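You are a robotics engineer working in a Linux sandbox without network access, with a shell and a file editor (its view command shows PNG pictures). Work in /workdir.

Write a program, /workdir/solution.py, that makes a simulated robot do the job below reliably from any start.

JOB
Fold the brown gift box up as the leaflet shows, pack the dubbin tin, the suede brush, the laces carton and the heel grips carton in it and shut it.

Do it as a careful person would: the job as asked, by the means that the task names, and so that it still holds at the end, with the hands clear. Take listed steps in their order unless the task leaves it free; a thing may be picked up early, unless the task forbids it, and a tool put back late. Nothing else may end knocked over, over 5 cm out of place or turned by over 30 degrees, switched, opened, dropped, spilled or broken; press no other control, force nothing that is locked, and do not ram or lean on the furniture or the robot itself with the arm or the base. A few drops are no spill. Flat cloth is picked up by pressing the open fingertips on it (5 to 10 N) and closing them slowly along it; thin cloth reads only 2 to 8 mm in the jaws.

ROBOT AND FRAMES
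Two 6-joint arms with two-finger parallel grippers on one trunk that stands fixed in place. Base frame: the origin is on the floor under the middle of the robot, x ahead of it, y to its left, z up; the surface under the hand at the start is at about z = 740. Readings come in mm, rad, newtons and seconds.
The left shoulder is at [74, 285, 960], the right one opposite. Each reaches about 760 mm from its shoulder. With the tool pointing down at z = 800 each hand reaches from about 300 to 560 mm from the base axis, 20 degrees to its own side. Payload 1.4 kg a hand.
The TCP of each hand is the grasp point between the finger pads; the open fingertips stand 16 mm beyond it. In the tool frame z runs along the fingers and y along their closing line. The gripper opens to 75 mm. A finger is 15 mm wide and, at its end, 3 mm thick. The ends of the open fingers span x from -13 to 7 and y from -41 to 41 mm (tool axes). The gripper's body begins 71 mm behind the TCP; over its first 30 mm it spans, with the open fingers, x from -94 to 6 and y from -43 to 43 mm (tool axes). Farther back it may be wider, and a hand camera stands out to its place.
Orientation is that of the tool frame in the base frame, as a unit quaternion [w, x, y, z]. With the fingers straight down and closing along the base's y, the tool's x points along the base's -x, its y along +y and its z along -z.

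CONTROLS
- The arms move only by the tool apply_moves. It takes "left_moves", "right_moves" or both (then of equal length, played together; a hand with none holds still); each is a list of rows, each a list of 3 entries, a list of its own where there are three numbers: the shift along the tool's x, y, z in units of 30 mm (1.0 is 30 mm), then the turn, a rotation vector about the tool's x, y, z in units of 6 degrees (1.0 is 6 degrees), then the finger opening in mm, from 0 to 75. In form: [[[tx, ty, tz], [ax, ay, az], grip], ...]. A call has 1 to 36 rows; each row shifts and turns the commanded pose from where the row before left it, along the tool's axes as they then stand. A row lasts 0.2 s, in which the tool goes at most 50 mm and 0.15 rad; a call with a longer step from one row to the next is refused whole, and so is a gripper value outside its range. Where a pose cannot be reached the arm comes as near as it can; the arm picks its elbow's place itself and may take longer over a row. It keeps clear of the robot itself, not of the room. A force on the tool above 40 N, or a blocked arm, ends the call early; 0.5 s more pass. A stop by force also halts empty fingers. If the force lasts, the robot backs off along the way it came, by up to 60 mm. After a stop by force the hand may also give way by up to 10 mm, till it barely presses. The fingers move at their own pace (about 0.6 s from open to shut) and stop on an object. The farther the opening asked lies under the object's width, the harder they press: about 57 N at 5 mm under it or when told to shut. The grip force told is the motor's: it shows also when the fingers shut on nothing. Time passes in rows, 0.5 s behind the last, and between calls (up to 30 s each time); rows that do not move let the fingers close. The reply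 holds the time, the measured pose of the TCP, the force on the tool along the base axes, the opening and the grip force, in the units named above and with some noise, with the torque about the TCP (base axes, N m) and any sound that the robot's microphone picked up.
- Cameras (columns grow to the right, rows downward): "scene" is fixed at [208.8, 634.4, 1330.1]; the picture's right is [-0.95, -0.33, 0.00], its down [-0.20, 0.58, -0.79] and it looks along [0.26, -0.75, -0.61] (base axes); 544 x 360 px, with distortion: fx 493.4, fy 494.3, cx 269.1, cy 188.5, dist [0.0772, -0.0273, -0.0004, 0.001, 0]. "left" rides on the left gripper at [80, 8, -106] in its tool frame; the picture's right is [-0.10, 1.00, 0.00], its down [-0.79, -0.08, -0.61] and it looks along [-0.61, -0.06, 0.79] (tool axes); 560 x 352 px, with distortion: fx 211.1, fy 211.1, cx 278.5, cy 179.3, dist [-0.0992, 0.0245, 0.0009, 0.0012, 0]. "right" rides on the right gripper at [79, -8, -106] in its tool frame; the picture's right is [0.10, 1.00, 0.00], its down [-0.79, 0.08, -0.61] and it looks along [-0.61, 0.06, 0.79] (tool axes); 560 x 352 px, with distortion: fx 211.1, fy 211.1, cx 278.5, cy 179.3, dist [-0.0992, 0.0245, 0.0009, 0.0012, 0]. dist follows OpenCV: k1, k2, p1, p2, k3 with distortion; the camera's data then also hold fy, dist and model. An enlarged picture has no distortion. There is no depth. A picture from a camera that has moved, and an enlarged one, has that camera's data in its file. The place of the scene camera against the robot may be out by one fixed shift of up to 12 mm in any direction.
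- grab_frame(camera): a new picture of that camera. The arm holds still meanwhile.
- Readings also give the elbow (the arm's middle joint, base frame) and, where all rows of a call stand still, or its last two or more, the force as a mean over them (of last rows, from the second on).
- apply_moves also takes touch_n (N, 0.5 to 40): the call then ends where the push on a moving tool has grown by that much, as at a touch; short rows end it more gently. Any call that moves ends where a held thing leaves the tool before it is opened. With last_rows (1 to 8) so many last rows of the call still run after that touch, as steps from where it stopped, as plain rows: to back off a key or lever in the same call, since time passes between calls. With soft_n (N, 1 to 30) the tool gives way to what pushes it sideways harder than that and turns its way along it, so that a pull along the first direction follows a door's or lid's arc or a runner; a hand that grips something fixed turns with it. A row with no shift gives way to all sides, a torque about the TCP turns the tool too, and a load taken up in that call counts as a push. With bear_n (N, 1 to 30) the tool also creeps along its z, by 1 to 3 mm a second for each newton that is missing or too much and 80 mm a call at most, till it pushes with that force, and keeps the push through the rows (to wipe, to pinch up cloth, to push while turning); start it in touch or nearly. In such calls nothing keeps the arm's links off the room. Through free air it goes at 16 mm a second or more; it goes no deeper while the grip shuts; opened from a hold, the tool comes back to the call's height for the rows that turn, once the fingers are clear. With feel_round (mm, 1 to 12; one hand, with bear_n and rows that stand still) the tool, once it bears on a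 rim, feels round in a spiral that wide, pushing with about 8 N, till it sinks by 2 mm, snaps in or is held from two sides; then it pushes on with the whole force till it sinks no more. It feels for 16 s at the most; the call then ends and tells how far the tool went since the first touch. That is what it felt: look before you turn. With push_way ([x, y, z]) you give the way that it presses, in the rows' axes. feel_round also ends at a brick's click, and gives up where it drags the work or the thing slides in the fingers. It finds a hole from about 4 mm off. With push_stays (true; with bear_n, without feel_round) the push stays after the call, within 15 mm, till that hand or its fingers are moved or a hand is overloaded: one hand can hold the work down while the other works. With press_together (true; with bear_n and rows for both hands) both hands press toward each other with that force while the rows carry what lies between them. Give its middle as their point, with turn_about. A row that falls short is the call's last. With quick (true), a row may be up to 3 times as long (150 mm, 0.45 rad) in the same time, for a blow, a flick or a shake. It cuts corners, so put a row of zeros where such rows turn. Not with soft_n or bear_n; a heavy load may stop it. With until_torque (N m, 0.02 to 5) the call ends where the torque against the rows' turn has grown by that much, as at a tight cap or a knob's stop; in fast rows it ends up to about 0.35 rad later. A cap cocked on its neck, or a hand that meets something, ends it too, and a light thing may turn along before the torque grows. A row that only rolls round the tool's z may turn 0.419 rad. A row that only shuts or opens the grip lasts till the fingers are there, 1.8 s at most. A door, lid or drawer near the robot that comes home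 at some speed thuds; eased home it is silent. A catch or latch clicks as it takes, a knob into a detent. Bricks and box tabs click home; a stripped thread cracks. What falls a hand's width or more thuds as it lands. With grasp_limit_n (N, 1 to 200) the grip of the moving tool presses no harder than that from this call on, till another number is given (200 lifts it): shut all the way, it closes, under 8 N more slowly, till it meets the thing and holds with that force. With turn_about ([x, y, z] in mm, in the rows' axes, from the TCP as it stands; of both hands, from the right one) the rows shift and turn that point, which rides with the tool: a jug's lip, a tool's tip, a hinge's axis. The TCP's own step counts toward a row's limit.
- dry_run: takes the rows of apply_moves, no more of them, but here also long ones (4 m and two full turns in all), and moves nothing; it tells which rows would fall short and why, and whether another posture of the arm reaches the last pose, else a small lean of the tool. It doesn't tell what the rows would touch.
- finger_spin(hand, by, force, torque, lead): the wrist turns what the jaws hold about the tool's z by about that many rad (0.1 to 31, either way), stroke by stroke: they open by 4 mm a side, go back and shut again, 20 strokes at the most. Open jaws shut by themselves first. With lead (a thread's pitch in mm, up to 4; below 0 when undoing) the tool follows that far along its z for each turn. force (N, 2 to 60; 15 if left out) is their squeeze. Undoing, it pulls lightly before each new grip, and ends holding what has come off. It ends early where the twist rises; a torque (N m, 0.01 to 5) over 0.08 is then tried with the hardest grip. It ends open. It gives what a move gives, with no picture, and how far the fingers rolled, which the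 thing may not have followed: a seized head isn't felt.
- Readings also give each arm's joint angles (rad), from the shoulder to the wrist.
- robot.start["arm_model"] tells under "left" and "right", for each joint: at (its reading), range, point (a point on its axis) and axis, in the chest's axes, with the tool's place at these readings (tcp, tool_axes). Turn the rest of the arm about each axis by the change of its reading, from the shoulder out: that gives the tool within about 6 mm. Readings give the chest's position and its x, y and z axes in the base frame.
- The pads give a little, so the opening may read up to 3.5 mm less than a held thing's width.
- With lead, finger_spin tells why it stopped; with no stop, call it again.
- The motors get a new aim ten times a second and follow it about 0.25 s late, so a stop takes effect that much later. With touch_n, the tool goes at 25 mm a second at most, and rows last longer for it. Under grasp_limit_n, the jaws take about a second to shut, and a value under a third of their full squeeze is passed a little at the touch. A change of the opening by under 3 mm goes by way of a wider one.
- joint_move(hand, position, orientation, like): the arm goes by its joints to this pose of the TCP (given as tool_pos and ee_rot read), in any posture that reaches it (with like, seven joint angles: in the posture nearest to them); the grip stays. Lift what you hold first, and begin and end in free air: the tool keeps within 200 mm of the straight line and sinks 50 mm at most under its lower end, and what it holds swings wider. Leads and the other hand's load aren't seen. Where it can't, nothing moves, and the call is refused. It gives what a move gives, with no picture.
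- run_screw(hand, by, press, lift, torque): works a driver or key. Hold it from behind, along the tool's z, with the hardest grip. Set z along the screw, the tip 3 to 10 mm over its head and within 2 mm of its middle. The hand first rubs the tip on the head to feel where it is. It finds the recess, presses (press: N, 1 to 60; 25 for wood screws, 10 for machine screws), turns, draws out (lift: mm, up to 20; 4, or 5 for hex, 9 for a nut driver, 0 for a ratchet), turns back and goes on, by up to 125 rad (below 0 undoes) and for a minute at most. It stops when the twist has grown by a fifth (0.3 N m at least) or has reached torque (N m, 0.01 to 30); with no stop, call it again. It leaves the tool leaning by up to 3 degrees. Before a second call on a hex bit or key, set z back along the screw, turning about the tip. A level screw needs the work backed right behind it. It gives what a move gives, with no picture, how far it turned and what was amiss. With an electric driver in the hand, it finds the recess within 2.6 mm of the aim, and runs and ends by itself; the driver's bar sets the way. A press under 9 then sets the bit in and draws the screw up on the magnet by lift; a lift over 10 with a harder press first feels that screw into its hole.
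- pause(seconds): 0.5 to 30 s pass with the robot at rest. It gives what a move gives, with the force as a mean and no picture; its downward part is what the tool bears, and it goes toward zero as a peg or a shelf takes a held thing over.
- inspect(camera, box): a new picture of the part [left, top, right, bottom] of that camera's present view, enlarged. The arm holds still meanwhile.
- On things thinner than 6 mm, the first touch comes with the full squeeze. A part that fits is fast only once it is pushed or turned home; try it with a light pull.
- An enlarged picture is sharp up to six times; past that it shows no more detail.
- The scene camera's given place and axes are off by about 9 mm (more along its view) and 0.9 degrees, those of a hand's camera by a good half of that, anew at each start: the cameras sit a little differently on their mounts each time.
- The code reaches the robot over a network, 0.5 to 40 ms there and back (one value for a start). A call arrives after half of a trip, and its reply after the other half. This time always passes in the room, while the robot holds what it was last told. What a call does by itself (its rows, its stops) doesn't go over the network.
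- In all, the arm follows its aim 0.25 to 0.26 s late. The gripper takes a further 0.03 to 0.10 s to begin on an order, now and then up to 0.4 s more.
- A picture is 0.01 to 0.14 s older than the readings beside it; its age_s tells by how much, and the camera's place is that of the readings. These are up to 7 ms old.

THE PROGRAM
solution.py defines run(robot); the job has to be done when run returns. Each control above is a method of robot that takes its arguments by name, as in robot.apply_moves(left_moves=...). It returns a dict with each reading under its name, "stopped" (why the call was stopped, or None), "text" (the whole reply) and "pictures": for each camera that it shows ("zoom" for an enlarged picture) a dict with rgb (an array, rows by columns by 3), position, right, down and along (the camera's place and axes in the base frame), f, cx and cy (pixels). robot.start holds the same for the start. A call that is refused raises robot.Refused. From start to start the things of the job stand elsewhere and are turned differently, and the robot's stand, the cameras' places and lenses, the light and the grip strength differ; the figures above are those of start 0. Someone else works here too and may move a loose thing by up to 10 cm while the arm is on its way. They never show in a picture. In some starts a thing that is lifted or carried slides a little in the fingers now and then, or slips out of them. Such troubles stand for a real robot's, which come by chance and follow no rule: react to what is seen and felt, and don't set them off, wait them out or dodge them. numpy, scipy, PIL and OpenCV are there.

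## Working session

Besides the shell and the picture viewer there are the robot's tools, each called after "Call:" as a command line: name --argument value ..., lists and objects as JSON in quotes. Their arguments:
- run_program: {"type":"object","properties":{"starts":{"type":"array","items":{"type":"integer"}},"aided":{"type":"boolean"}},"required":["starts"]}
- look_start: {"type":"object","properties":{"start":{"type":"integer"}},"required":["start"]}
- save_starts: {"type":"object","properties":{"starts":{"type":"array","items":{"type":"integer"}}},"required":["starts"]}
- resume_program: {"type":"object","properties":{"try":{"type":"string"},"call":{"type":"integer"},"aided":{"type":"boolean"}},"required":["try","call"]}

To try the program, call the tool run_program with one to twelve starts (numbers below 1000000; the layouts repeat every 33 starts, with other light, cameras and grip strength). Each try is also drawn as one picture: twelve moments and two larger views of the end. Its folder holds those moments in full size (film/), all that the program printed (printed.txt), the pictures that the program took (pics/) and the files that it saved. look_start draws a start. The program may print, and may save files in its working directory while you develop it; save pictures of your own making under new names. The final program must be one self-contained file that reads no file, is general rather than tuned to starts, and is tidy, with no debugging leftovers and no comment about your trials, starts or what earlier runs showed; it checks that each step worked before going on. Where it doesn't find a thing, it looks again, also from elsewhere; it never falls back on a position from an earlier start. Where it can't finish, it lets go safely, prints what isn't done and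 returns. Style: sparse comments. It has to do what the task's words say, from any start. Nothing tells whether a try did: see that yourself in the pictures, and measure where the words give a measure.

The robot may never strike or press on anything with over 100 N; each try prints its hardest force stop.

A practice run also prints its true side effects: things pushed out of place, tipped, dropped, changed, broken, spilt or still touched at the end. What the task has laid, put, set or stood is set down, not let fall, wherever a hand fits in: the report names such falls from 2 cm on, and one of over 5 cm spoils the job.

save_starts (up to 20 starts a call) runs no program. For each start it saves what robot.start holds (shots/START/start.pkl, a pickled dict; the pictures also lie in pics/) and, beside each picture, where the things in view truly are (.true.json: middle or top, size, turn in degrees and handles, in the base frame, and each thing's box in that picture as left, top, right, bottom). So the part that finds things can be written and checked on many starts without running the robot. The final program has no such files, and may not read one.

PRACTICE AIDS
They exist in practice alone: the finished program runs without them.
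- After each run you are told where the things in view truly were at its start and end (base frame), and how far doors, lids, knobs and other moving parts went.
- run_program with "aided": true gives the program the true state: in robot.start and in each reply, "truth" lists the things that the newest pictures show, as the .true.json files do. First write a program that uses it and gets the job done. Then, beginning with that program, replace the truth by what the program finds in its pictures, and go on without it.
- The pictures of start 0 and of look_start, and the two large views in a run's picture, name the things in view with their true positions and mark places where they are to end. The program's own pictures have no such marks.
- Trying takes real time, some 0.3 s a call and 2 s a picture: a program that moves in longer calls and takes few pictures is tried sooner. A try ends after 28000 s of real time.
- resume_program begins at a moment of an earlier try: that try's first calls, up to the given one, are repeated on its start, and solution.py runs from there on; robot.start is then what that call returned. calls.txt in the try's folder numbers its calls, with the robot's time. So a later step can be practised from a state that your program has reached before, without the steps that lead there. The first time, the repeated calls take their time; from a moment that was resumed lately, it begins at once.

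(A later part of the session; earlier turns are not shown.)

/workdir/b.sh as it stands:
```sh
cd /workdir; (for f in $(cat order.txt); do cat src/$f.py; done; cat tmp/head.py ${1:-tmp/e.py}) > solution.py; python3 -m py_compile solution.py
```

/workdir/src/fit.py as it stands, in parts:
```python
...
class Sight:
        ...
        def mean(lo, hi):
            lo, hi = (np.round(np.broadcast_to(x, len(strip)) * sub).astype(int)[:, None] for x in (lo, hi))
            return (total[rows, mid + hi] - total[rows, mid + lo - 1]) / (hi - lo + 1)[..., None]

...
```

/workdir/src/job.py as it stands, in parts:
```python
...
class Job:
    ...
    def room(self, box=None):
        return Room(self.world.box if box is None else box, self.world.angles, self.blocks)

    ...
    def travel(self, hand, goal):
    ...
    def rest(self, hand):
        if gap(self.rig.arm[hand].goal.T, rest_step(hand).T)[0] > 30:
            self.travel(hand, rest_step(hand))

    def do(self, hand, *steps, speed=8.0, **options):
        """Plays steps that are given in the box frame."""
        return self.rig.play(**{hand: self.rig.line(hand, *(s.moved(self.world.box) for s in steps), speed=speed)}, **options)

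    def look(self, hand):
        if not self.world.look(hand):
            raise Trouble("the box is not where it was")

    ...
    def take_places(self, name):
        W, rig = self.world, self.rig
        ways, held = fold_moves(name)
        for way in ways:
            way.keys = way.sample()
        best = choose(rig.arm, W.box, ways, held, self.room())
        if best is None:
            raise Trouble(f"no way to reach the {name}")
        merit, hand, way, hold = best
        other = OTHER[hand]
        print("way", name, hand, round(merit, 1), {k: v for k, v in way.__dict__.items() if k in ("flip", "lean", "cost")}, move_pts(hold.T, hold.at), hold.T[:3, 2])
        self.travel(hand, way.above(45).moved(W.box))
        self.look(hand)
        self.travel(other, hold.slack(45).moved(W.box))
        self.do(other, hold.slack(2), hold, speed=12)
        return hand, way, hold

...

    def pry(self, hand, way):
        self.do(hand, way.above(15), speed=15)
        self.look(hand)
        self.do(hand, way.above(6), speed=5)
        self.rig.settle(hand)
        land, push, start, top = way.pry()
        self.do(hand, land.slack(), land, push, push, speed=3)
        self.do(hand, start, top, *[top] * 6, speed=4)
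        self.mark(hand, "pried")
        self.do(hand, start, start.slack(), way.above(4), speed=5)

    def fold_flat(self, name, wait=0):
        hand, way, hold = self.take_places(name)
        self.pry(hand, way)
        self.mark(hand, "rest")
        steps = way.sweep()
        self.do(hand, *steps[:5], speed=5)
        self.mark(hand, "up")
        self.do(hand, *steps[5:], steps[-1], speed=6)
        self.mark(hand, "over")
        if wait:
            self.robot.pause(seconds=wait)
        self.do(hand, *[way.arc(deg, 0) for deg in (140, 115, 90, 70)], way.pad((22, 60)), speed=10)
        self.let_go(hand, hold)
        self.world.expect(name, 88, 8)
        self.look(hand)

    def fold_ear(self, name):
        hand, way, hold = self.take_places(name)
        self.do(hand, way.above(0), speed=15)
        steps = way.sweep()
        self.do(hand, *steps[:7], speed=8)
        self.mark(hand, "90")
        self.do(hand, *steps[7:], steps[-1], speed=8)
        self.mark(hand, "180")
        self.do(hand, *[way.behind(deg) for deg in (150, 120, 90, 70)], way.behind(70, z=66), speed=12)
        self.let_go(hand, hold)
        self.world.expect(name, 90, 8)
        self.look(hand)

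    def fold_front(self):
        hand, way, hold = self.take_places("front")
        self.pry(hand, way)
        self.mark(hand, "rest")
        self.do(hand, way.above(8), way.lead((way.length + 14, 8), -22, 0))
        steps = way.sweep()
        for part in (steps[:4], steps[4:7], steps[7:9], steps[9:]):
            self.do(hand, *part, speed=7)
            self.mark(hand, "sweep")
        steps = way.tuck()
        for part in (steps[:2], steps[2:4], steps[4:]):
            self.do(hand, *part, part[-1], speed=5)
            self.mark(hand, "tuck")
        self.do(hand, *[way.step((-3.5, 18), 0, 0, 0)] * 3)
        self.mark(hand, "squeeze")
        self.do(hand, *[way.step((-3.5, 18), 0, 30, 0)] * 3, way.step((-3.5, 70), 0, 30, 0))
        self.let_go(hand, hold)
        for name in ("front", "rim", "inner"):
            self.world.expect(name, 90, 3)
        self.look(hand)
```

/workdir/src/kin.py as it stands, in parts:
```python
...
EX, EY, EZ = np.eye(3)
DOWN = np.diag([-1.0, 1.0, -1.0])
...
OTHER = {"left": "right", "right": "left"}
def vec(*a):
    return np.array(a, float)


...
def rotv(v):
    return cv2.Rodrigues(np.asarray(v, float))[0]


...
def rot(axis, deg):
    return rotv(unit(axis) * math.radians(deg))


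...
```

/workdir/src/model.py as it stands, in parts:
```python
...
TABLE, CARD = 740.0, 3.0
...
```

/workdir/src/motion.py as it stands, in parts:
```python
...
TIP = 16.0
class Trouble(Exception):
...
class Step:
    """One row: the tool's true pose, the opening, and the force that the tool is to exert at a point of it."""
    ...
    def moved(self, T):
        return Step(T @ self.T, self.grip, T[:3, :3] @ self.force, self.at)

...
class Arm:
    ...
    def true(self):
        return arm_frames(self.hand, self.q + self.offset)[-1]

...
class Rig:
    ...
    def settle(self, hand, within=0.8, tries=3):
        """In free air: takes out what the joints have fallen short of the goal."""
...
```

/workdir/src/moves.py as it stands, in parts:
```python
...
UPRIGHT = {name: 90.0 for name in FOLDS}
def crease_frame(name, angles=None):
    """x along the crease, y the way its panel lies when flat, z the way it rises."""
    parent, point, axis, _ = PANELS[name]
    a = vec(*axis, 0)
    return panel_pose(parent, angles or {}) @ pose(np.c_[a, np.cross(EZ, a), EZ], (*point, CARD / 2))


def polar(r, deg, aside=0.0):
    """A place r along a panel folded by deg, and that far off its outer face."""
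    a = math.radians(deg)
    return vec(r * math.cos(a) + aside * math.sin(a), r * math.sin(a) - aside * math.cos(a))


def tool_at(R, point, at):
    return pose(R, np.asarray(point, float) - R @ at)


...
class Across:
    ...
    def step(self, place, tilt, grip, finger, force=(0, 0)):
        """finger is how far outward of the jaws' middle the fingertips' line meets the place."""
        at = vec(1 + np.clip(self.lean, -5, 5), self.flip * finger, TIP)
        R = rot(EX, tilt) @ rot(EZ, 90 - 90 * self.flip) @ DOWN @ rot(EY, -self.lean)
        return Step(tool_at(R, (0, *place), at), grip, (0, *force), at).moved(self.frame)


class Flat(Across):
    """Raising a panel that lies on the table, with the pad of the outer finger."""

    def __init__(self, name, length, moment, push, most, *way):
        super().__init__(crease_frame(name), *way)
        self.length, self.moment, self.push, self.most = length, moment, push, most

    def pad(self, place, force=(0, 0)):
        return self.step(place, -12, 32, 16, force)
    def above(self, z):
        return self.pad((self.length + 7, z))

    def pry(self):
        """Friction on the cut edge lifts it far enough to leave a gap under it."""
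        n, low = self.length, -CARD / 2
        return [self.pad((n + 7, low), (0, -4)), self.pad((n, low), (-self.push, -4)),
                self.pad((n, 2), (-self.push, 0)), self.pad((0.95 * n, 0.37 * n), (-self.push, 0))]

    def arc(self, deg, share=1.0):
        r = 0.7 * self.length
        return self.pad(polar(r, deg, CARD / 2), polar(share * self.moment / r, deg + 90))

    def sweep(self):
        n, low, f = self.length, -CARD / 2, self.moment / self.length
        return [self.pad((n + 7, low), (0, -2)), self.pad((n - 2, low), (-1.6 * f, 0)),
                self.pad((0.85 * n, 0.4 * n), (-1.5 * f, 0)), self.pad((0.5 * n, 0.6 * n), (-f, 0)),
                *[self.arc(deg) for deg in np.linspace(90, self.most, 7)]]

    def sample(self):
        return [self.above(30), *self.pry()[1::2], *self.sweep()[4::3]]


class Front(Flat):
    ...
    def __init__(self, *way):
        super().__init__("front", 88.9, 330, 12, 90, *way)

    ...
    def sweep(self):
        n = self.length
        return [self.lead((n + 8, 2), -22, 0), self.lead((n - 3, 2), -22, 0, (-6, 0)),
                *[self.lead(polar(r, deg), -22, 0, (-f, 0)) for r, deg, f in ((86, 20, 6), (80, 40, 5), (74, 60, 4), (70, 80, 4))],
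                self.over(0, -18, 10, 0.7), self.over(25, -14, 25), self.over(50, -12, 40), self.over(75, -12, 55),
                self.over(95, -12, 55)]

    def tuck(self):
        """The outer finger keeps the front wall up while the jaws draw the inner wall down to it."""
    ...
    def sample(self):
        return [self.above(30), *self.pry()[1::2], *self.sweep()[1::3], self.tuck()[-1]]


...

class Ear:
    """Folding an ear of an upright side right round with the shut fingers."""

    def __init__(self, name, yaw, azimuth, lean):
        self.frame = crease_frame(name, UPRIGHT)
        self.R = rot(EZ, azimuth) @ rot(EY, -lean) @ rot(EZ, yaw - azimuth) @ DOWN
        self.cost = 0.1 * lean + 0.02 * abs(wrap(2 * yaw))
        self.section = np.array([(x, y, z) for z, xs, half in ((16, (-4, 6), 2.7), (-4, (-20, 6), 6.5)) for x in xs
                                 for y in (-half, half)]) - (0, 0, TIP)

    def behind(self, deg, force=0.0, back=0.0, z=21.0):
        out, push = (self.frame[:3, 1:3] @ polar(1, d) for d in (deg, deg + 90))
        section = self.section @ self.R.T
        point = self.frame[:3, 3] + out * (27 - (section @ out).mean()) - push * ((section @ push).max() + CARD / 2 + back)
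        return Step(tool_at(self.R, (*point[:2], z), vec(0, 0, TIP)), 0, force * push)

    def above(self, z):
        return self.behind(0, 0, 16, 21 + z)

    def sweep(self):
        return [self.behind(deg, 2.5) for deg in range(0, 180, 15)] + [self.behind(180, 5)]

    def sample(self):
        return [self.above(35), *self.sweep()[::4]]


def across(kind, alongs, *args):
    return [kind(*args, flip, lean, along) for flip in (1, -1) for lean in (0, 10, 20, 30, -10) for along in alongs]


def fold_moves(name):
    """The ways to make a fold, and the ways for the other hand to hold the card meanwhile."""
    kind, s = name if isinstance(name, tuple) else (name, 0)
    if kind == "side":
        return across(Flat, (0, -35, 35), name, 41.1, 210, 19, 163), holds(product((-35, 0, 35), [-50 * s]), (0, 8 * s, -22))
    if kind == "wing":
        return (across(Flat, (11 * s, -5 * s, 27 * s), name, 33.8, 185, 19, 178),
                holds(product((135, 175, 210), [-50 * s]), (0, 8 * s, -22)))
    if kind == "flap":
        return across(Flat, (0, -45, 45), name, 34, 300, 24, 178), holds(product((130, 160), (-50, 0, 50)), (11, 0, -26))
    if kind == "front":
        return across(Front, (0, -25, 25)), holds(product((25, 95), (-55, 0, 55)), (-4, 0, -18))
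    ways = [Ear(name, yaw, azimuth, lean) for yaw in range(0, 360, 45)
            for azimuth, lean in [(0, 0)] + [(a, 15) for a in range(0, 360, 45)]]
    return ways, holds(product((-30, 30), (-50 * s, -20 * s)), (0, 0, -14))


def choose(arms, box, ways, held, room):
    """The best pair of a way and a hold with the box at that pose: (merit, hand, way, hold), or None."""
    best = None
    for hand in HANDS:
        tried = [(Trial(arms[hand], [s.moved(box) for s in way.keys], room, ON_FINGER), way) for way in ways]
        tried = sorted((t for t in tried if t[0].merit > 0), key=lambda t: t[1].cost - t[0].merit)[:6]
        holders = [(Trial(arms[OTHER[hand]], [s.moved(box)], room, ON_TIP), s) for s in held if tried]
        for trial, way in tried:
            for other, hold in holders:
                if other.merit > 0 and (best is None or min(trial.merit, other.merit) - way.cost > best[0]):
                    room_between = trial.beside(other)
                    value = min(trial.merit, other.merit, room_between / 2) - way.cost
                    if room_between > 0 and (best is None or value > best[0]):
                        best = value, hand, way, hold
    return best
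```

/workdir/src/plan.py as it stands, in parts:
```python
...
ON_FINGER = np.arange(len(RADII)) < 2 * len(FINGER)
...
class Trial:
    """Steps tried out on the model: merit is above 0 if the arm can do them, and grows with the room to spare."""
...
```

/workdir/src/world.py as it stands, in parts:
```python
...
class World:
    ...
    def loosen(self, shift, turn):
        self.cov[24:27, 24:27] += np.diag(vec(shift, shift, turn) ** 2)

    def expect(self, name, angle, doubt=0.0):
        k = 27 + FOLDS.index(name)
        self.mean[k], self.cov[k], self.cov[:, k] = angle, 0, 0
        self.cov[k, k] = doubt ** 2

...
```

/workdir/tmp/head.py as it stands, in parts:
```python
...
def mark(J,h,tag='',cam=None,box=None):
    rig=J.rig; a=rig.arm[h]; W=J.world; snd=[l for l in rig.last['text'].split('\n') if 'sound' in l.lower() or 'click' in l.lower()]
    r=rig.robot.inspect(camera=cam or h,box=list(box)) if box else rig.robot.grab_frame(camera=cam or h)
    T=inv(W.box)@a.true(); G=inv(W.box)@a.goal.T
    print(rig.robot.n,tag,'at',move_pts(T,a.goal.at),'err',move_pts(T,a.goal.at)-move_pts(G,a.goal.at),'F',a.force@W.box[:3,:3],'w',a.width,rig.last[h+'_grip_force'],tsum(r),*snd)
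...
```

View /workdir/tmp/m.png

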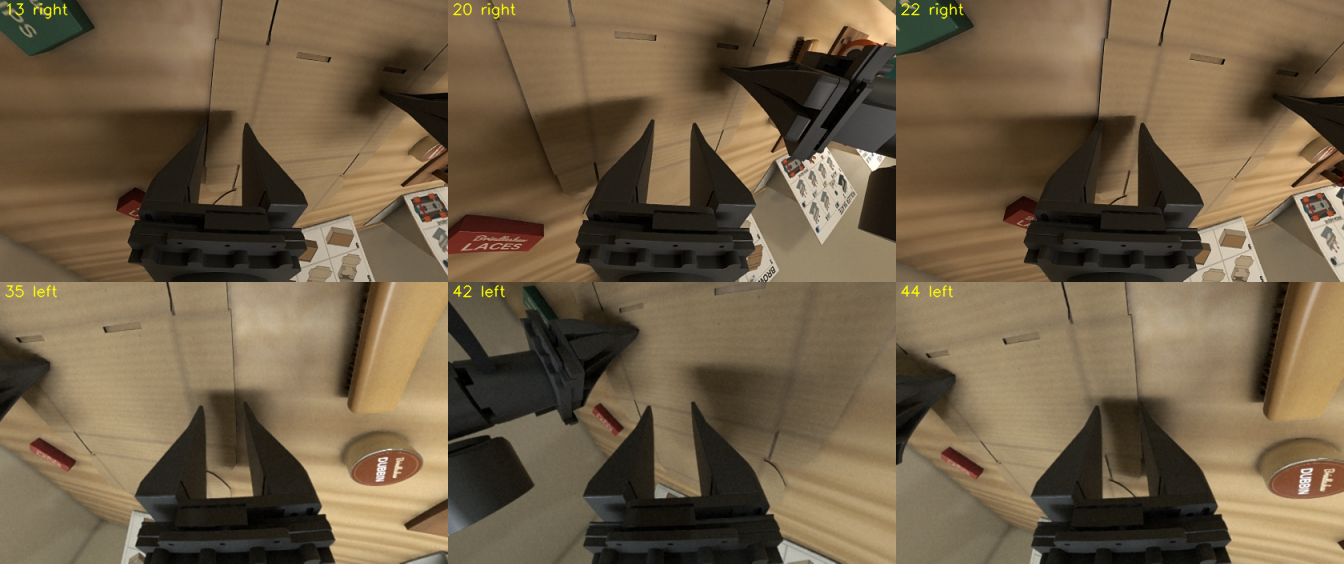

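```bash
cd /workdir; python3 - <<'E'
s=open('/workdir/src/moves.py').read()
a=s.index("    def pry(self):"); b=s.index("    def arc(self")
s=s[:a]+s[b:]
s=s.replace("def __init__(self, name, length, moment, push, most, *way):","def __init__(self, name, length, moment, most, *way):").replace("self.length, self.moment, self.push, self.most = length, moment, push, most","self.length, self.moment, self.most = length, moment, most")
s=s.replace("return [self.above(30), *self.pry()[1::2], *self.sweep()[4::3]]","return [self.above(30), self.sweep()[1], *self.sweep()[4::3]]")
s=s.replace("return [self.above(30), *self.pry()[1::2], *self.sweep()[1::3], self.tuck()[-1]]","return [self.above(30), *self.sweep()[1::3], self.tuck()[-1]]")
s=s.replace('"front", 88.9, 330, 12, 90','"front", 88.9, 330, 90').replace("41.1, 210, 19, 163","41.1, 210, 163").replace("33.8, 185, 19, 178","33.8, 185, 178").replace("34, 300, 24, 178","34, 300, 178")
s=s.replace('''class Flat(Across):''','''class Pry(Across):
    """Pinching a flat panel between its cut edge and a fingertip behind its crease, and tipping it up."""

    def __init__(self, name, length, *way):
        super().__init__(crease_frame(name), *way)
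        self.length, self.wide = length, length + 24

    def astride(self, slant, z, press=0.0, grip=None):
        return self.step((self.wide / 2 - 17, z), slant, grip or self.wide, 0, (0, -press))

    def tipped(self, tilt, span, grip, press=22.0):
        return self.step((self.length - span, CARD / 2), tilt, grip, -span / 2, (0, -press))

    def sample(self):
        return [self.astride(-4, 30), self.astride(-8, 0, 11), self.tipped(21, self.wide - 10, self.wide)]


class Flat(Across):''')
s=s.replace('''def fold_moves(name):''','''def pry_moves(name):
    kind, s = name if isinstance(name, tuple) else (name, 0)
    if kind == "front":
        return across(Pry, (0, -25, 25), "rim", 45.9)
    return across(Pry, *{"side": ((0, -35, 35), name, 41.1), "wing": ((11 * s, -5 * s, 27 * s), name, 33.8),
                         "flap": ((0, -45, 45), name, 34)}[kind])


def fold_moves(name):''')
s=s.replace('''def choose(arms''','''def choose_one(arms, box, ways, room):
    """The best of the ways for one hand with the box at that pose: (merit, hand, way), or None."""
    tried = [(Trial(arms[hand], [s.moved(box) for s in way.sample()], room, ON_FINGER).merit, hand, way)
             for hand in HANDS for way in ways]
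    return max(((m - way.cost, hand, way) for m, hand, way in tried if m > 0), key=lambda t: t[0], default=None)


def choose(arms''')
open('/workdir/src/moves.py','w').write(s)
s=open('/workdir/src/job.py').read()
a=s.index("    def pry(self"); b=s.index("        steps = way.sweep()\n        self.do(hand, *steps[:5]")
s=s[:a]+'''    def pry(self, name):
        """Leaves a gap under the panel's edge."""
        W, rig = self.world, self.rig
        best = choose_one(rig.arm, W.box, pry_moves(name), self.room())
        if best is None:
            raise Trouble(f"no way to reach the {name}")
        _, hand, way = best
        print("pry", name, best[:2], way.flip, way.lean)
        arm, slant = rig.arm[hand], -4.0
        self.rest(OTHER[hand])
        self.travel(hand, way.astride(slant, 50).moved(W.box))
        self.look(hand)
        for _ in range(6):
            self.do(hand, way.astride(slant, 18), speed=12)
            self.look(hand)
            self.do(hand, way.astride(slant, 9), speed=5)
            rig.settle(hand)
            self.do(hand, way.astride(slant, 0), way.astride(slant, 0, 11), speed=3)
            before = arm.true()[:3, 3]
            self.do(hand, *[way.astride(slant, 0, 11, way.length + 3)] * 5, grasp_limit_n=10)
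            span, outward = arm.width, (arm.true()[:3, 3] - before) @ (W.box @ way.frame)[:3, 1]
            print("   slant", slant, "span", round(span - way.length, 1), "outward", round(outward, 1), rig.last[hand + "_grip_force"])
            held = False
            if span > way.length + 5:
                self.do(hand, way.astride(slant, 0, 22, span - 5), *[way.tipped(t, span, span - 6) for t in (-1, 2, 5, 9, 13, 17, 21, 21)],
                        grasp_limit_n=16)
                self.mark(hand, "tipped")
                held = rig.last[hand + "_grip_force"] > 5
                self.do(hand, way.tipped(6, span, span - 6, 12), *[way.tipped(6, span, way.wide, 2)] * 2)
            else:
                self.do(hand, *[way.astride(slant, 0, 2)] * 2)
            self.do(hand, way.astride(0, 22), speed=10)
            W.loosen(4, 2)
            if held:
                W.expect(name, 9, 3)
                return
            slant += 2 if span <= way.length + 5 and outward > 0 else -1.7
        raise Trouble(f"the {name} does not come up")

    def fold_flat(self, name, wait=0):
        self.pry(name)
        hand, way, hold = self.take_places(name)
        self.do(hand, way.above(15), speed=15)
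        self.look(hand)
        self.do(hand, way.above(6), speed=5)
        self.rig.settle(hand)
'''+s[b:]
s=s.replace('''        self.pry(hand, way)
        self.mark(hand, "rest")
        self.do(hand, way.above(8), way.lead''','''        self.do(hand, way.above(8), way.lead''')
open('/workdir/src/job.py','w').write(s)
E
cat > tmp/e.py <<'E'
def sides(J):
    for s in(-1,1): J.fold_flat(('side',s))
def ears(J):
    for n in(('front ear',1),('front ear',-1),('back ear',-1),('back ear',1)): J.fold_ear(n)
STAGES=[('start',truth_start),('sides',sides)]
E
sh b.sh
```

```text
(no output)
```

Call:
resume_program --try "021_start4" --call 7 --aided true

```text
start 4: the program ran to its end; ended at 128 s after 83 calls; force stops 0; side effects: none; picture: runs/036_start4/film.png
truly, at the start (base frame, mm): brown gift box middle [369.0, -44.0, 741.0], turned -91.0 degrees; dubbin tin middle [432.0, 230.0, 751.0], turned 20.0 degrees; brown gift box inside top [370.0, -44.0, 743.0], turned -91.0 degrees; suede brush middle [327.0, 188.0, 753.0], turned 8.0 degrees; laces carton middle [494.0, -262.0, 749.0], turned 38.0 degrees; heel grips carton middle [277.0, -295.0, 749.0], turned 24.0 degrees; brown gift box right front ear middle [275.0, -165.0, 741.0], turned to -0.0 degrees (shut 90.0, open 0.0); brown gift box right side middle [366.0, -168.0, 741.0], turned to 0.0 degrees (shut 90.0, open 0.0); brown gift box front wall middle [279.0, -43.0, 741.0], turned to -0.0 degrees (shut 90.0, open 0.0); brown gift box wall top middle [255.0, -42.0, 741.0], turned to -0.0 degrees (shut 90.0, open 0.0); brown gift box inner wall middle [230.0, -41.0, 741.0], turned to 0.0 degrees (shut 90.0, open 0.0); brown gift box left front ear middle [280.0, 80.0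, 741.0], turned to -0.0 degrees (shut 90.0, open 0.0); brown gift box right back ear middle [455.0, -169.0, 741.0], turned to 0.0 degrees (shut 90.0, open 0.0); brown gift box left side middle [371.0, 79.0, 741.0], turned to 0.0 degrees (shut 90.0, open 0.0); brown gift box back wall middle [458.0, -46.0, 741.0], turned to -0.0 degrees (shut 90.0, open 0.0); brown gift box left back ear middle [460.0, 77.0, 741.0], turned to 0.0 degrees (shut 90.0, open 0.0)
truly, at the end (base frame, mm): brown gift box middle [371.0, -40.0, 741.0], turned -91.0 degrees; dubbin tin middle [432.0, 230.0, 751.0], turned 20.0 degrees; brown gift box inside top [373.0, -40.0, 743.0], turned -91.0 degrees; suede brush middle [327.0, 188.0, 753.0], turned 8.0 degrees; laces carton middle [494.0, -262.0, 749.0], turned 38.0 degrees; heel grips carton middle [277.0, -295.0, 749.0], turned 24.0 degrees; brown gift box left side middle [374.0, 67.0, 762.0], turned to 74.9 degrees (shut 90.0, open 0.0); brown gift box right side middle [369.0, -147.0, 762.0], turned to 74.8 degrees (shut 90.0, open 0.0); brown gift box right front ear middle [277.0, -146.0, 762.0], turned to -4.1 degrees (shut 90.0, open 0.0); brown gift box left front ear middle [283.0, 71.0, 762.0], turned to -3.7 degrees (shut 90.0, open 0.0); brown gift box front wall middle [282.0, -37.0, 742.0], turned to 0.1 degrees (shut 90.0, open 0.0); brown gift box left back ear middle [462.0, 67.0, 762.0], turned to -3.7 degrees (shut 90.0, open 0.0); brown gift box wall top middle [257.0, -37.0, 742.0], turned to -0.0 degrees (shut 90.0, open 0.0); brown gift box inner wall middle [233.0, -36.0, 742.0], turned to -0.0 degrees (shut 90.0, open 0.0); brown gift box right back ear middle [457.0, -151.0, 762.0], turned to -4.3 degrees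 (shut 90.0, open 0.0); brown gift box back wall middle [461.0, -42.0, 741.0], turned to 0.0 degrees (shut 90.0, open 0.0)
truly, parts that move: brown gift box right front ear turns from 90 (shut) to 0 (open) degrees: -0 at the start, -16.3 to -0 on the way, -4.1 at the end; brown gift box right side turns from 90 (shut) to 0 (open) degrees: 0 at the start, 0 to 142.4 on the way, 74.8 at the end; brown gift box front wall turns from 90 (shut) to 0 (open) degrees: -0 at the start, -0 to 0.1 on the way, 0.1 at the end; brown gift box wall top turns from 90 (shut) to 0 (open) degrees: -0 at the start, -0 to -0 on the way, -0 at the end; brown gift box inner wall turns from 90 (shut) to 0 (open) degrees: 0 at the start, 0 to 0 on the way, -0 at the end; brown gift box left front ear turns from 90 (shut) to 0 (open) degrees: -0 at the start, -16.2 to -0 on the way, -3.7 at the end; brown gift box right back ear turns from 90 (shut) to 0 (open) degrees: 0 at the start, -16.3 to 0.1 on the way, -4.3 at the end; brown gift box left side turns from 90 (shut) to 0 (open) degrees: 0 at the start, 0 to 142.3 on the way, 74.9 at the end
resumed start 7
pry ('side', -1) (10.0, 'right') -1 0
9 look right True q=0.52 n=213 box[369, -44, 741]y-1t0
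11 look right True q=0.51 n=181 box[369, -44, 741]y-1t0
   slant -4.0 span 4.7 outward 3.9 4.0
21 look right True q=0.51 n=177 box[368, -46, 741]y-1t0
   slant -2.0 span 10.8 outward 1.3 7.4
29 tipped at [ -3.9 -92.5   0.4] err [-3.9 -1.8 -2.6] F [-3.3 -3.3 22. ] w 48.9 10.8 box[368, -50, 741]y-1t0 Rs=29
way ('side', -1) right 10.0 {'flip': -1, 'lean': 0, 'cost': 0.0} [-35.  50.   3.] [-0.  -0.6 -0.8]
33 look right True q=0.49 n=244 box[368, -46, 741]y-1t0 Rs=11
37 look right True q=0.50 n=191 box[368, -46, 741]y-1t0 Rs=11
42 up at [  4.9 -94.8  32.9] err [4.9 8.2 2.6] F [-4.8 -7.5  0. ] w 32.5 2.2 box[369, -47, 741]y-1t0 Rs=94
44 over at [  4.8 -72.3  20. ] err [4.8 2.1 8.7] F [-3.4 -6.7 14.3] w 32.1 0.7 box[369, -47, 741]y-1t0 Rs=142 Rbe=-16 Rfe=-16
47 look right True q=0.45 n=221 box[369, -47, 741]y-1t0 Rs=75 Rfe=-4 Rbe=-4
pry ('side', 1) (10.0, 'left') 1 0
50 look left True q=0.48 n=205 box[369, -47, 741]y-1t0 Rfe=-4 Rs=75
52 look left True q=0.46 n=166 box[369, -47, 741]y-1t0 Rfe=-4
   slant -4.0 span 4.5 outward 3.7 3.1
62 look left True q=0.47 n=156 box[368, -46, 742]y-1t0 Rfe=-4
   slant -2.0 span 15.2 outward 1.2 7.2
70 tipped at [ 4.7 86.1  2.1] err [ 4.7 -0.2 -0.9] F [-2.9  5.  22. ] w 52.3 7.9 box[368, -43, 741]y-1t0 Ls=31 Rfe=-4
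way ('side', 1) left 10.0 {'flip': 1, 'lean': 0, 'cost': 0.0} [-35. -50.   3.] [ 0.2  0.2 -1. ]
74 look left True q=0.47 n=236 box[367, -46, 741]y-1t0 Ls=11 Rfe=-4 Rs=75
78 look left True q=0.47 n=178 box[370, -41, 741]y-1t0 Ls=11 Rfe=-4 Rs=75 Rbe=-4
84 up at [ 0.7 99.7 35.8] err [ 0.7 -3.3  5.5] F [-7.2  8.1  2.3] w 32.8 2.1 box[370, -41, 741]y-1t0 Ls=89 Rfe=-4 Rs=75 Rbe=-4
86 over at [ 1.2 72.2 22.5] err [ 1.2 -2.3 11.2] F [-6.5  6.4 13.6] w 32.3 0.1 box[371, -41, 741]y-1t0 Ls=142 Rfe=-4 Rs=75 Lbe=-16 Lfe=-16 Rbe=-4
89 look left True q=0.42 n=221 box[371, -40, 741]y-1t0 Ls=75 Rs=75 Rfe=-4 Lfe=-4 Lbe=-4 Rbe=-4
CKPT sides call 90
```

```bash
cd /workdir
python3 - <<'E'
s=open('/workdir/src/moves.py').read()
s=s.replace("def __init__(self, name, length, moment, most, *way):","def __init__(self, name, length, moment, *way):").replace("self.length, self.moment, self.most = length, moment, most","self.length, self.moment = length, moment")
s=s.replace('88.9, 330, 90','88.9, 330').replace("41.1, 210, 163","41.1, 210").replace("33.8, 185, 178","33.8, 185").replace("34, 300, 178","34, 300").replace("np.linspace(90, self.most, 7)","np.linspace(90, 150, 7)")
s=s.replace("[self.behind(deg, 2.5) for deg in range(0, 180, 15)] + [self.behind(180, 5)]","[self.behind(deg, 2.5) for deg in range(0, 145, 12)] + [self.behind(148, 4.5)]")
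open('/workdir/src/moves.py','w').write(s)
s=open('/workdir/src/job.py').read()
s=s.replace("rig.arm[hand], -4.0","rig.arm[hand], -2.5").replace("def fold_flat(self, name, wait=0)","def fold_flat(self, name, wait=12)")
s=s.replace('''        self.mark(hand, "180")
''','''        self.mark(hand, "180")
        self.robot.pause(seconds=10)
''').replace("for deg in (150, 120, 90, 70)]","for deg in (120, 90, 70)]").replace("for deg in (140, 115, 90, 70)]","for deg in (130, 110, 90, 70)]")
open('/workdir/src/job.py','w').write(s)
E
echo "STAGES=[('start',truth_start),('sides',sides),('ears',ears)]" >> tmp/e.py; sh b.sh
```

```text
(no output)
```

Call:
resume_program --try "021_start4" --call 7 --aided true

```text
start 4: the program ran to its end; ended at 250 s after 116 calls; force stops 0; side effects: none; picture: runs/037_start4/film.png
truly, at the start (base frame, mm): brown gift box middle [369.0, -44.0, 741.0], turned -91.0 degrees; dubbin tin middle [432.0, 230.0, 751.0], turned 20.0 degrees; brown gift box inside top [370.0, -44.0, 743.0], turned -91.0 degrees; suede brush middle [327.0, 188.0, 753.0], turned 8.0 degrees; laces carton middle [494.0, -262.0, 749.0], turned 38.0 degrees; heel grips carton middle [277.0, -295.0, 749.0], turned 24.0 degrees; brown gift box right front ear middle [275.0, -165.0, 741.0], turned to -0.0 degrees (shut 90.0, open 0.0); brown gift box right side middle [366.0, -168.0, 741.0], turned to 0.0 degrees (shut 90.0, open 0.0); brown gift box front wall middle [279.0, -43.0, 741.0], turned to -0.0 degrees (shut 90.0, open 0.0); brown gift box wall top middle [255.0, -42.0, 741.0], turned to -0.0 degrees (shut 90.0, open 0.0); brown gift box inner wall middle [230.0, -41.0, 741.0], turned to 0.0 degrees (shut 90.0, open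 0.0); brown gift box left front ear middle [280.0, 80.0, 741.0], turned to -0.0 degrees (shut 90.0, open 0.0); brown gift box right back ear middle [455.0, -169.0, 741.0], turned to 0.0 degrees (shut 90.0, open 0.0); brown gift box left side middle [371.0, 79.0, 741.0], turned to 0.0 degrees (shut 90.0, open 0.0); brown gift box back wall middle [458.0, -46.0, 741.0], turned to -0.0 degrees (shut 90.0, open 0.0); brown gift box left back ear middle [460.0, 77.0, 741.0], turned to 0.0 degrees (shut 90.0, open 0.0)
truly, at the end (base frame, mm): brown gift box middle [370.0, -41.0, 741.0], turned -94.0 degrees; dubbin tin middle [432.0, 230.0, 751.0], turned 20.0 degrees; brown gift box inside top [372.0, -41.0, 743.0], turned -94.0 degrees; suede brush middle [327.0, 188.0, 753.0], turned 8.0 degrees; laces carton middle [494.0, -262.0, 749.0], turned 38.0 degrees; heel grips carton middle [277.0, -295.0, 749.0], turned 24.0 degrees; brown gift box left back ear middle [466.0, 55.0, 763.0], turned to 1.5 degrees (shut 90.0, open 0.0); brown gift box right side middle [363.0, -146.0, 763.0], turned to 80.0 degrees (shut 90.0, open 0.0); brown gift box left side middle [377.0, 62.0, 763.0], turned to 85.5 degrees (shut 90.0, open 0.0); brown gift box right front ear middle [272.0, -139.0, 763.0], turned to 0.6 degrees (shut 90.0, open 0.0); brown gift box front wall middle [281.0, -35.0, 742.0], turned to 0.4 degrees (shut 90.0, open 0.0); brown gift box back wall middle [459.0, -47.0, 742.0], turned to 0.0 degrees (shut 90.0, open 0.0); brown gift box wall top middle [256.0, -33.0, 742.0], turned to -0.3 degrees (shut 90.0, open 0.0); brown gift box left lid wing middle [553.0, 60.0, 742.0], turned to 0.1 degrees (shut 90.0, open 0.0); brown gift box inner wall middle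 [232.0, -31.0, 742.0], turned to 0.5 degrees (shut 90.0, open 0.0); brown gift box right back ear middle [451.0, -151.0, 763.0], turned to 1.7 degrees (shut 90.0, open 0.0)
truly, parts that move: brown gift box right front ear turns from 90 (shut) to 0 (open) degrees: -0 at the start, -15.9 to 7.8 on the way, 0.6 at the end; brown gift box right side turns from 90 (shut) to 0 (open) degrees: 0 at the start, 0 to 141.7 on the way, 80 at the end; brown gift box front wall turns from 90 (shut) to 0 (open) degrees: -0 at the start, -0.5 to 0.4 on the way, 0.4 at the end; brown gift box wall top turns from 90 (shut) to 0 (open) degrees: -0 at the start, -0.5 to -0 on the way, -0.3 at the end; brown gift box inner wall turns from 90 (shut) to 0 (open) degrees: 0 at the start, 0 to 0.7 on the way, 0.5 at the end; brown gift box left front ear turns from 90 (shut) to 0 (open) degrees: -0 at the start, -21.8 to 6.9 on the way, 0.9 at the end; brown gift box right back ear turns from 90 (shut) to 0 (open) degrees: 0 at the start, -15.8 to 13.5 on the way, 1.7 at the end; brown gift box left side turns from 90 (shut) to 0 (open) degrees: 0 at the start, 0 to 143.8 on the way, 85.5 at the end
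s=77 Rfe=-3 Rbe=-3
65 over at [-1.3 72.2 24.7] err [-1.3 -5.2  7.5] F [-6.5  6.9 10.4] w 31.9 0.2 box[370, -41, 741]y-1t0 Ls=139 Rs=77 Rfe=-3 Lbe=-9 Lfe=-9 Rbe=-3
69 look left True q=0.42 n=209 box[370, -40, 741]y-2t0 Ls=85 Rs=76 Rfe=-3 Lfe=-8 Lbe=-8 Rbe=-3
CKPT sides call 70
way ('front ear', 1) left 10.0 {'cost': 0.0} [-30. -50.   3.] [ 0.   0.6 -0.8]
72 look left True q=0.43 n=222 box[370, -40, 741]y-2t0 Lfe=-8 Rs=76 Rfe=-3 Ls=85 Rbe=-3 Lbe=-8
77 90 at [-88.2  94.8  23. ] err [ 6.1 12.9  2. ] F [-6.5  9.2  2.5] w 0.0 9.1 box[370, -40, 741]y-2t0 Lfe=7 Rs=76 Rfe=-3 Ls=104 Rbe=-3 Lbe=-8
79 180 at [-49.6 106.4  21.9] err [ 3.2 32.8  0.9] F [-6.2  2.9  2.6] w 0.0 9.3 box[372, -40, 741]y-2t0 Lfe=2 Ls=97 Rs=76 Rfe=-3 Rbe=-3 Lbe=-8
83 look left True q=0.41 n=211 box[371, -39, 741]y-2t0 Lfe=1 Rs=76 Rfe=-3 Ls=85 Rbe=-3 Lbe=-8
way ('front ear', -1) right 10.0 {'cost': 0.0} [-30.  50.   3.] [-0.  -0.6 -0.8]
85 look right True q=0.42 n=210 box[371, -39, 741]y-2t0 Lfe=1 Rfe=-3 Ls=85 Rs=76 Lbe=-8 Rbe=-3
90 90 at [-95.1 -90.4  22.3] err [-0.8 -8.5  1.3] F [-6.  -8.1  2.7] w 0.0 0.1 box[371, -39, 742]y-2t0 Rfe=8 Ls=85 Lfe=1 Rs=106 iw=1 Lbe=-8 Rbe=-3
92 180 at [-61.7 -97.9  22.2] err [ -8.9 -24.3   1.2] F [-5.7 -2.6  1.8] w 0.0 0.0 box[372, -39, 741]y-1t0 Rfe=1 Ls=85 Rs=105 Lfe=1 iw=1 Lbe=-8 Rbe=-3
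96 look right True q=0.41 n=190 box[372, -39, 741]y-1t0 Rfe=1 Ls=85 Lfe=1 Rs=84 iw=1 Lbe=-8 Rbe=-3
way ('back ear', -1) right 10.0 {'cost': 0.0} [-30.  50.   3.] [-0.4 -0.4 -0.8]
98 look right True q=0.49 n=136 box[372, -39, 741]y-1t0 Rbe=-3 Ls=85 Lfe=1 Rs=84 iw=1 Lbe=-8
103 90 at [ 87.8 -90.9  21.9] err [  6.8 -11.4   0.9] F [12.6  0.4 -0.1] w 0.0 0.0 box[372, -39, 742]y-1t0 Rbe=14 Ls=85 Lfe=1 Rs=101 bw=-1 iw=1 Lbe=-8
105 180 at [  61.3 -100.    20.3] err [ 16.7 -22.8  -0.7] F [11.3  1.5 -0.5] w 0.0 0.1 box[368, -41, 742]y-3t0 Rbe=13 Ls=85 Rs=104 Lfe=1 bw=-1 iw=1 Lbe=-8
109 look right True q=0.48 n=143 box[368, -40, 741]y-3t0 Rbe=2 Ls=85 Lfe=1 Rs=84 Lbe=-8 iw=1
way ('back ear', 1) left 10.0 {'cost': 0.0} [-30. -50.   3.] [ 0.2  0.2 -1. ]
111 look left True q=0.48 n=141 box[368, -40, 741]y-3t0 Rbe=2 Lbe=-8 Ls=85 Rs=84 Lfe=1
116 90 at [86.5 93.5 24.4] err [ 5.5 13.9  3.4] F [14.7 -1.6  1.7] w 0.0 9.8 box[368, -40, 742]y-3t0 Lbe=12 Rs=80 Ls=101 Rbe=2
118 180 at [ 30.8 109.4  15. ] err [-13.8  32.2  -6. ] F [ 8.4 -2.8 -1.7] w 0.0 10.0 box[368, -40, 741]y-3t0 Ls=98 Rs=80 Lfe=1 Rbe=2
122 look left True q=0.47 n=131 box[370, -41, 741]y-4t0 Lbe=2 Rs=80 Ls=86 Rbe=2
CKPT ears call 123
```

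```bash
cd /workdir; python3 - <<'E'
s=open('/workdir/src/moves.py').read()
a=s.index("class Ear:"); b=s.index("def across(")
s=s[:a]+'''class Ear:
    """Folding an ear of an upright side round with the shut fingertips. The side is soft by then, so the hand tilts
    to meet the ear low down."""

    SECTION = np.array([(x, y, z) for z, xs, half in ((0, (-4, 6), 2.7), (-30, (-27, 6), 9)) for x in xs for y in (-half, half)])
    KEYS = (0, 25, 50, 145)

    def __init__(self, name, yaw, azimuth, lean):
        self.frame = crease_frame(name, UPRIGHT)
        self.R = rot(EZ, azimuth) @ rot(EY, -lean) @ rot(EZ, yaw - azimuth) @ DOWN
        self.tilts = np.array([self.tilt_for(deg) for deg in self.KEYS])
        self.cost = 0.1 * lean + 0.1 * np.degrees(np.linalg.norm(self.tilts, axis=1)).mean()

    def direction(self, deg):
        return self.frame[:3, 1:3] @ polar(1, deg)

    def tilt_for(self, deg):
        push = self.direction(deg + 90)
        for tilt in np.radians(np.arange(0, 50, 4))[:, None] * np.cross(push, EZ):
            ahead = self.SECTION @ (rotv(tilt) @ self.R).T @ push
            if ahead[4:].max() - ahead[:4].max() < -6 * math.cos(math.radians(deg)):
                break
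        return tilt

    def behind(self, deg, force=0.0, back=0.0, z=11.0):
        out, push = self.direction(deg), self.direction(deg + 90)
        R = rotv([np.interp(deg, self.KEYS, t) for t in self.tilts.T]) @ self.R
        section = self.SECTION @ R.T
        point = self.frame[:3, 3] + out * (36 - (section[:4] @ out).mean()) - push * ((section @ push).max() + CARD / 2 + back)
        return Step(tool_at(R, (*point[:2], z), vec(0, 0, TIP)), 0, force * push)

    def above(self, z):
        return self.behind(0, 0, 14 + 0.25 * z, 11 + z)

    def sweep(self):
        return [self.behind(deg, 1.7) for deg in range(0, 145, 12)] + [self.behind(148, 3.5)]

    def sample(self):
        return [self.above(40), *self.sweep()[::4]]


'''+s[b:]
open('/workdir/src/moves.py','w').write(s)
s=open('/workdir/src/job.py').read()
s=s.replace('''        self.do(hand, *steps[:7], speed=8)
        self.mark(hand, "90")
        self.do(hand, *steps[7:], steps[-1], speed=8)''','''        self.do(hand, *steps[:5], speed=8)
        self.mark(hand, "48")
        self.do(hand, *steps[5:9], speed=8)
        self.mark(hand, "96")
        self.do(hand, *steps[9:], steps[-1], speed=8)''')
s=s.replace('''"lean", "cost")}''','''"lean", "cost")}, np.degrees(getattr(way, "tilts", 0)).ravel()''')
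open('/workdir/src/job.py','w').write(s)
E
sh b.sh; head -20 runs/037_start4/printed.txt | cut -c1-150
```

```text
resumed start 7
pry ('side', -1) (10.0, 'right') -1 0
9 look right True q=0.53 n=207 box[369, -44, 741]y-1t0
11 look right True q=0.51 n=178 box[369, -44, 741]y-1t0
   slant -2.5 span 13.7 outward 0.4 11.4
17 tipped at [  1.3 -88.8   0.5] err [ 1.3 -1.  -2.5] F [-2.7 -3.1 21.8] w 50.6 10.0 box[368, -48, 741]y-1t0 Rs=30
way ('side', -1) right 10.0 {'flip': -1, 'lean': 0, 'cost': 0.0} [-35.  50.   3.] [-0.  -0.6 -0.8]
21 look right True q=0.48 n=248 box[368, -44, 742]y-1t0 Rs=11
25 look right True q=0.50 n=192 box[368, -44, 741]y-1t0 Rs=11
30 up at [   5.3 -100.6   31.8] err [5.3 2.4 1.6] F [-5.1 -7.4  3.4] w 32.3 2.4 box[368, -45, 741]y-1t0 Rs=86
32 over at [  5.4 -75.3  21.5] err [5.4 2.1 4.3] F [-5.9 -7.3 10.3] w 32.1 0.6 box[368, -45, 741]y-1t0 Rs=139 Rbe=-8 Rfe=-8
36 look right True q=0.46 n=220 box[368, -46, 742]y-1t0 Rs=84 Rfe=-3 Rbe=-3
pry ('side', 1) (10.0, 'left') 1 0
39 look left True q=0.46 n=199 box[368, -46, 742]y-1t0 Rfe=-3 Rs=84
41 look left True q=0.45 n=163 box[368, -46, 742]y-1t0 Rfe=-3
   slant -2.5 span 12.9 outward 0.5 8.0
49 tipped at [ 2.5 89.1  3. ] err [2.5 0.5 0. ] F [-2.9  5.5 21.9] w 50.6 10.9 box[368, -42, 741]y-1t0 Ls=30 Rfe=-3
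way ('side', 1) left 10.0 {'flip': 1, 'lean': 0, 'cost': 0.0} [-35. -50.   3.] [ 0.2  0.2 -1. ]
53 look left True q=0.51 n=227 box[367, -45, 742]y-1t0 Ls=10 Rfe=-3 Rs=84
57 look left True q=0.44 n=181 box[370, -41, 741]y-1t0 Ls=10 Rs=77 Rfe=-3 Rbe=-3
```

Call:
resume_program --try "037_start4" --call 70 --aided true

```text
start 4: the program ran to its end; ended at 257 s after 61 calls; force stops 0; side effects: none; picture: runs/038_start4/film.png
truly, at the start (base frame, mm): brown gift box middle [369.0, -44.0, 741.0], turned -91.0 degrees; dubbin tin middle [432.0, 230.0, 751.0], turned 20.0 degrees; brown gift box inside top [370.0, -44.0, 743.0], turned -91.0 degrees; suede brush middle [327.0, 188.0, 753.0], turned 8.0 degrees; laces carton middle [494.0, -262.0, 749.0], turned 38.0 degrees; heel grips carton middle [277.0, -295.0, 749.0], turned 24.0 degrees; brown gift box right front ear middle [275.0, -165.0, 741.0], turned to -0.0 degrees (shut 90.0, open 0.0); brown gift box right side middle [366.0, -168.0, 741.0], turned to 0.0 degrees (shut 90.0, open 0.0); brown gift box front wall middle [279.0, -43.0, 741.0], turned to -0.0 degrees (shut 90.0, open 0.0); brown gift box wall top middle [255.0, -42.0, 741.0], turned to -0.0 degrees (shut 90.0, open 0.0); brown gift box inner wall middle [230.0, -41.0, 741.0], turned to 0.0 degrees (shut 90.0, open 0.0); brown gift box left front ear middle [280.0, 80.0, 741.0], turned to -0.0 degrees (shut 90.0, open 0.0); brown gift box right back ear middle [455.0, -169.0, 741.0], turned to 0.0 degrees (shut 90.0, open 0.0); brown gift box left side middle [371.0, 79.0, 741.0], turned to 0.0 degrees (shut 90.0, open 0.0); brown gift box back wall middle [458.0, -46.0, 741.0], turned to -0.0 degrees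 (shut 90.0, open 0.0); brown gift box left back ear middle [460.0, 77.0, 741.0], turned to 0.0 degrees (shut 90.0, open 0.0)
truly, at the end (base frame, mm): brown gift box middle [319.0, 75.0, 742.0], turned -101.0 degrees; dubbin tin middle [432.0, 230.0, 751.0], turned 20.0 degrees; suede brush middle [326.0, 199.0, 753.0], turned -8.0 degrees; laces carton middle [494.0, -262.0, 749.0], turned 38.0 degrees; heel grips carton middle [277.0, -295.0, 749.0], turned 24.0 degrees; brown gift box right back ear middle [387.0, -38.0, 763.0], turned to 14.2 degrees (shut 90.0, open 0.0); brown gift box lid middle [489.0, 42.0, 742.0], turned to 0.0 degrees (shut 90.0, open 0.0); brown gift box right side middle [299.0, -27.0, 763.0], turned to 84.5 degrees (shut 90.0, open 0.0); brown gift box right lid wing middle [470.0, -70.0, 742.0], turned to 0.9 degrees (shut 90.0, open 0.0); brown gift box back wall middle [407.0, 58.0, 741.0], turned to 0.1 degrees (shut 90.0, open 0.0); brown gift box left lid wing middle [514.0, 152.0, 742.0], turned to 0.0 degrees (shut 90.0, open 0.0); brown gift box lid flap middle [568.0, 26.0, 742.0], turned to -0.0 degrees (shut 90.0, open 0.0); brown gift box left back ear middle [427.0, 164.0, 762.0], turned to -8.2 degrees (shut 90.0, open 0.0); brown gift box right front ear middle [216.0, 4.0, 765.0], turned to 31.5 degrees (shut 90.0, open 0.0); brown gift box left side middle [340.0, 178.0, 763.0], turned to 82.0 degrees (shut 90.0, open 0.0); brown gift box front wall middle [232.0, 92.0, 742.0], turned to -0.6 degrees (shut 90.0, open 0.0)
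truly, parts that move: brown gift box right front ear turns from 90 (shut) to 0 (open) degrees: -0 at the start, -15.9 to 63.3 on the way, 31.5 at the end; brown gift box right side turns from 90 (shut) to 0 (open) degrees: 0 at the start, 0 to 141.7 on the way, 84.5 at the end; brown gift box front wall turns from 90 (shut) to 0 (open) degrees: -0 at the start, -1 to 0.4 on the way, -0.6 at the end; brown gift box wall top turns from 90 (shut) to 0 (open) degrees: -0 at the start, -0 to 0.3 on the way, 0.3 at the end; brown gift box inner wall turns from 90 (shut) to 0 (open) degrees: 0 at the start, 0 to 0 on the way, -0 at the end; brown gift box left front ear turns from 90 (shut) to 0 (open) degrees: -0 at the start, -21.8 to 66.1 on the way, 37 at the end; brown gift box right back ear turns from 90 (shut) to 0 (open) degrees: 0 at the start, -15.8 to 30.3 on the way, 14.2 at the end; brown gift box left side turns from 90 (shut) to 0 (open) degrees: 0 at the start, 0 to 143.8 on the way, 82 at the end
8.5  3.5  4.7] w 0.0 9.6 box[381, -38, 741]y-6t0 Lfe=66 Rs=76 Rbe=-3 Ls=90 Rfe=-3
85 look left True q=0.46 n=263 box[382, -38, 742]y-7t0 Lfe=37 Rs=76 Rbe=-3 Ls=82 Rfe=-3
way ('front ear', -1) right 5.6 {'cost': np.float64(3.1)} [ 12.    0.   -0.    7.3  -3.4   0.    5.1  -6.1   0.  -29.5 -20.6   0. ] [30. 50.  3.] [-0.2 -0.2 -1. ]
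87 look right True q=0.48 n=278 box[382, -38, 742]y-7t0 Rfe=-3 Lfe=37 Rs=76 Ls=82 Rbe=-3 Lbe=-8
92 48 at [-85.4 -78.1  12.6] err [5.3 0.2 1.6] F [-3.7 -5.2  2.6] w 0.0 0.2 box[382, -38, 741]y-7t0 Rfe=46 Ls=82 Lbe=-8 Rs=93 Lfe=37
94 96 at [-80.5 -79.5   6.1] err [ -5.7 -14.7  -4.9] F [-5.1 -7.3  3.5] w 0.0 0.0 box[382, -38, 741]y-7t0 Rfe=63 Ls=82 Lbe=-8 Rs=92 Lfe=37
96 180 at [ -54.6 -104.5    8.9] err [-15.7 -30.9  -2.1] F [-7.7 -3.6  4. ] w 0.0 0.0 box[393, -40, 741]y-1t0 Rfe=56 Ls=82 Lbe=-8 Rs=87 Lfe=37
100 look right True q=0.47 n=224 box[398, -36, 741]y-1t0 Rfe=47 Ls=82 Lbe=-8 Rs=85 Lfe=37 Rbe=-3
way ('back ear', -1) right 7.4 {'cost': np.float64(2.6)} [ 12.   -0.    0.    7.3   3.4  -0.    5.1   6.1  -0.  -13.1   9.2   0. ] [-30.  50.   3.] [-0.4 -0.4 -0.8]
102 look right True q=0.45 n=140 box[406, -26, 742]y-3t0 Rbe=-3 Ls=82 Rs=81 Lfe=37 Lbe=-8
107 48 at [ 109.2 -129.7   -1.1] err [ 14.8 -50.4 -12.1] F [ -8.9 -11.8  14.4] w 0.0 4.1 box[406, -26, 741]y-3t0 Rbe=-3 Ls=82 Lfe=37 Rs=81 Lbe=-8
109 96 at [ 108.  -127.6   -0.7] err [ 39.8 -62.6 -11.7] F [10.6 -9.1 10.4] w 0.0 0.0 box[406, -26, 741]y-3t0 Rbe=-3 Ls=82 Lfe=37 Rs=81 Lbe=-8
111 180 at [ 106.  -129.     0.2] err [ 66.  -55.2 -10.8] F [12.2 -4.7  9.5] w 0.0 0.0 box[406, -26, 741]y-3t0 Rbe=-3 Ls=82 Lfe=37 Rs=81 Lbe=-8
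115 look right True q=0.49 n=116 box[398, -10, 741]y-3t0 Rbe=17 Ls=82 Rs=90 Lfe=37 Lbe=-8
way ('back ear', 1) left 6.7 {'cost': np.float64(3.3)} [-16.   -0.    0.  -18.1   8.5   0.  -12.9  15.3   0.   13.1   9.2  -0. ] [-30. -50.   3.] [ 0.4  0.4 -0.8]
117 look left True q=0.43 n=146 box[398, -9, 742]y-3t0 Rbe=16 Lbe=-8 Rs=88 Ls=82 Lfe=37
122 48 at [94.5 68.8 18.2] err [  0.2 -10.6   7.2] F [-11.    2.    2.1] w 0.0 9.7 box[338, 70, 742]y-6t0 Rbe=26 Rw=1 Rs=95 Lbe=-8 Ls=82 fw=-1
124 96 at [60.8 65.   6.6] err [-8.   0.1 -4.4] F [13.9 -3.5 -1.3] w 0.0 9.6 box[338, 70, 742]y-6t0 Rbe=26 Rw=1 Rs=95 Lbe=-8 Ls=82 fw=-1
126 180 at [32.6 88.5  6.4] err [-7.9 15.5 -4.6] F [11.2 -5.1 -0.8] w 0.0 9.5 box[338, 70, 742]y-6t0 Rbe=26 Rw=1 Lbe=-8 Rs=95 Ls=82 fw=-1
130 look left True q=0.39 n=139 box[319, 75, 742]y-11t0 Rbe=14 Rw=1 Rs=85 Lbe=-8 Ls=82 fw=-1
CKPT ears call 131
```

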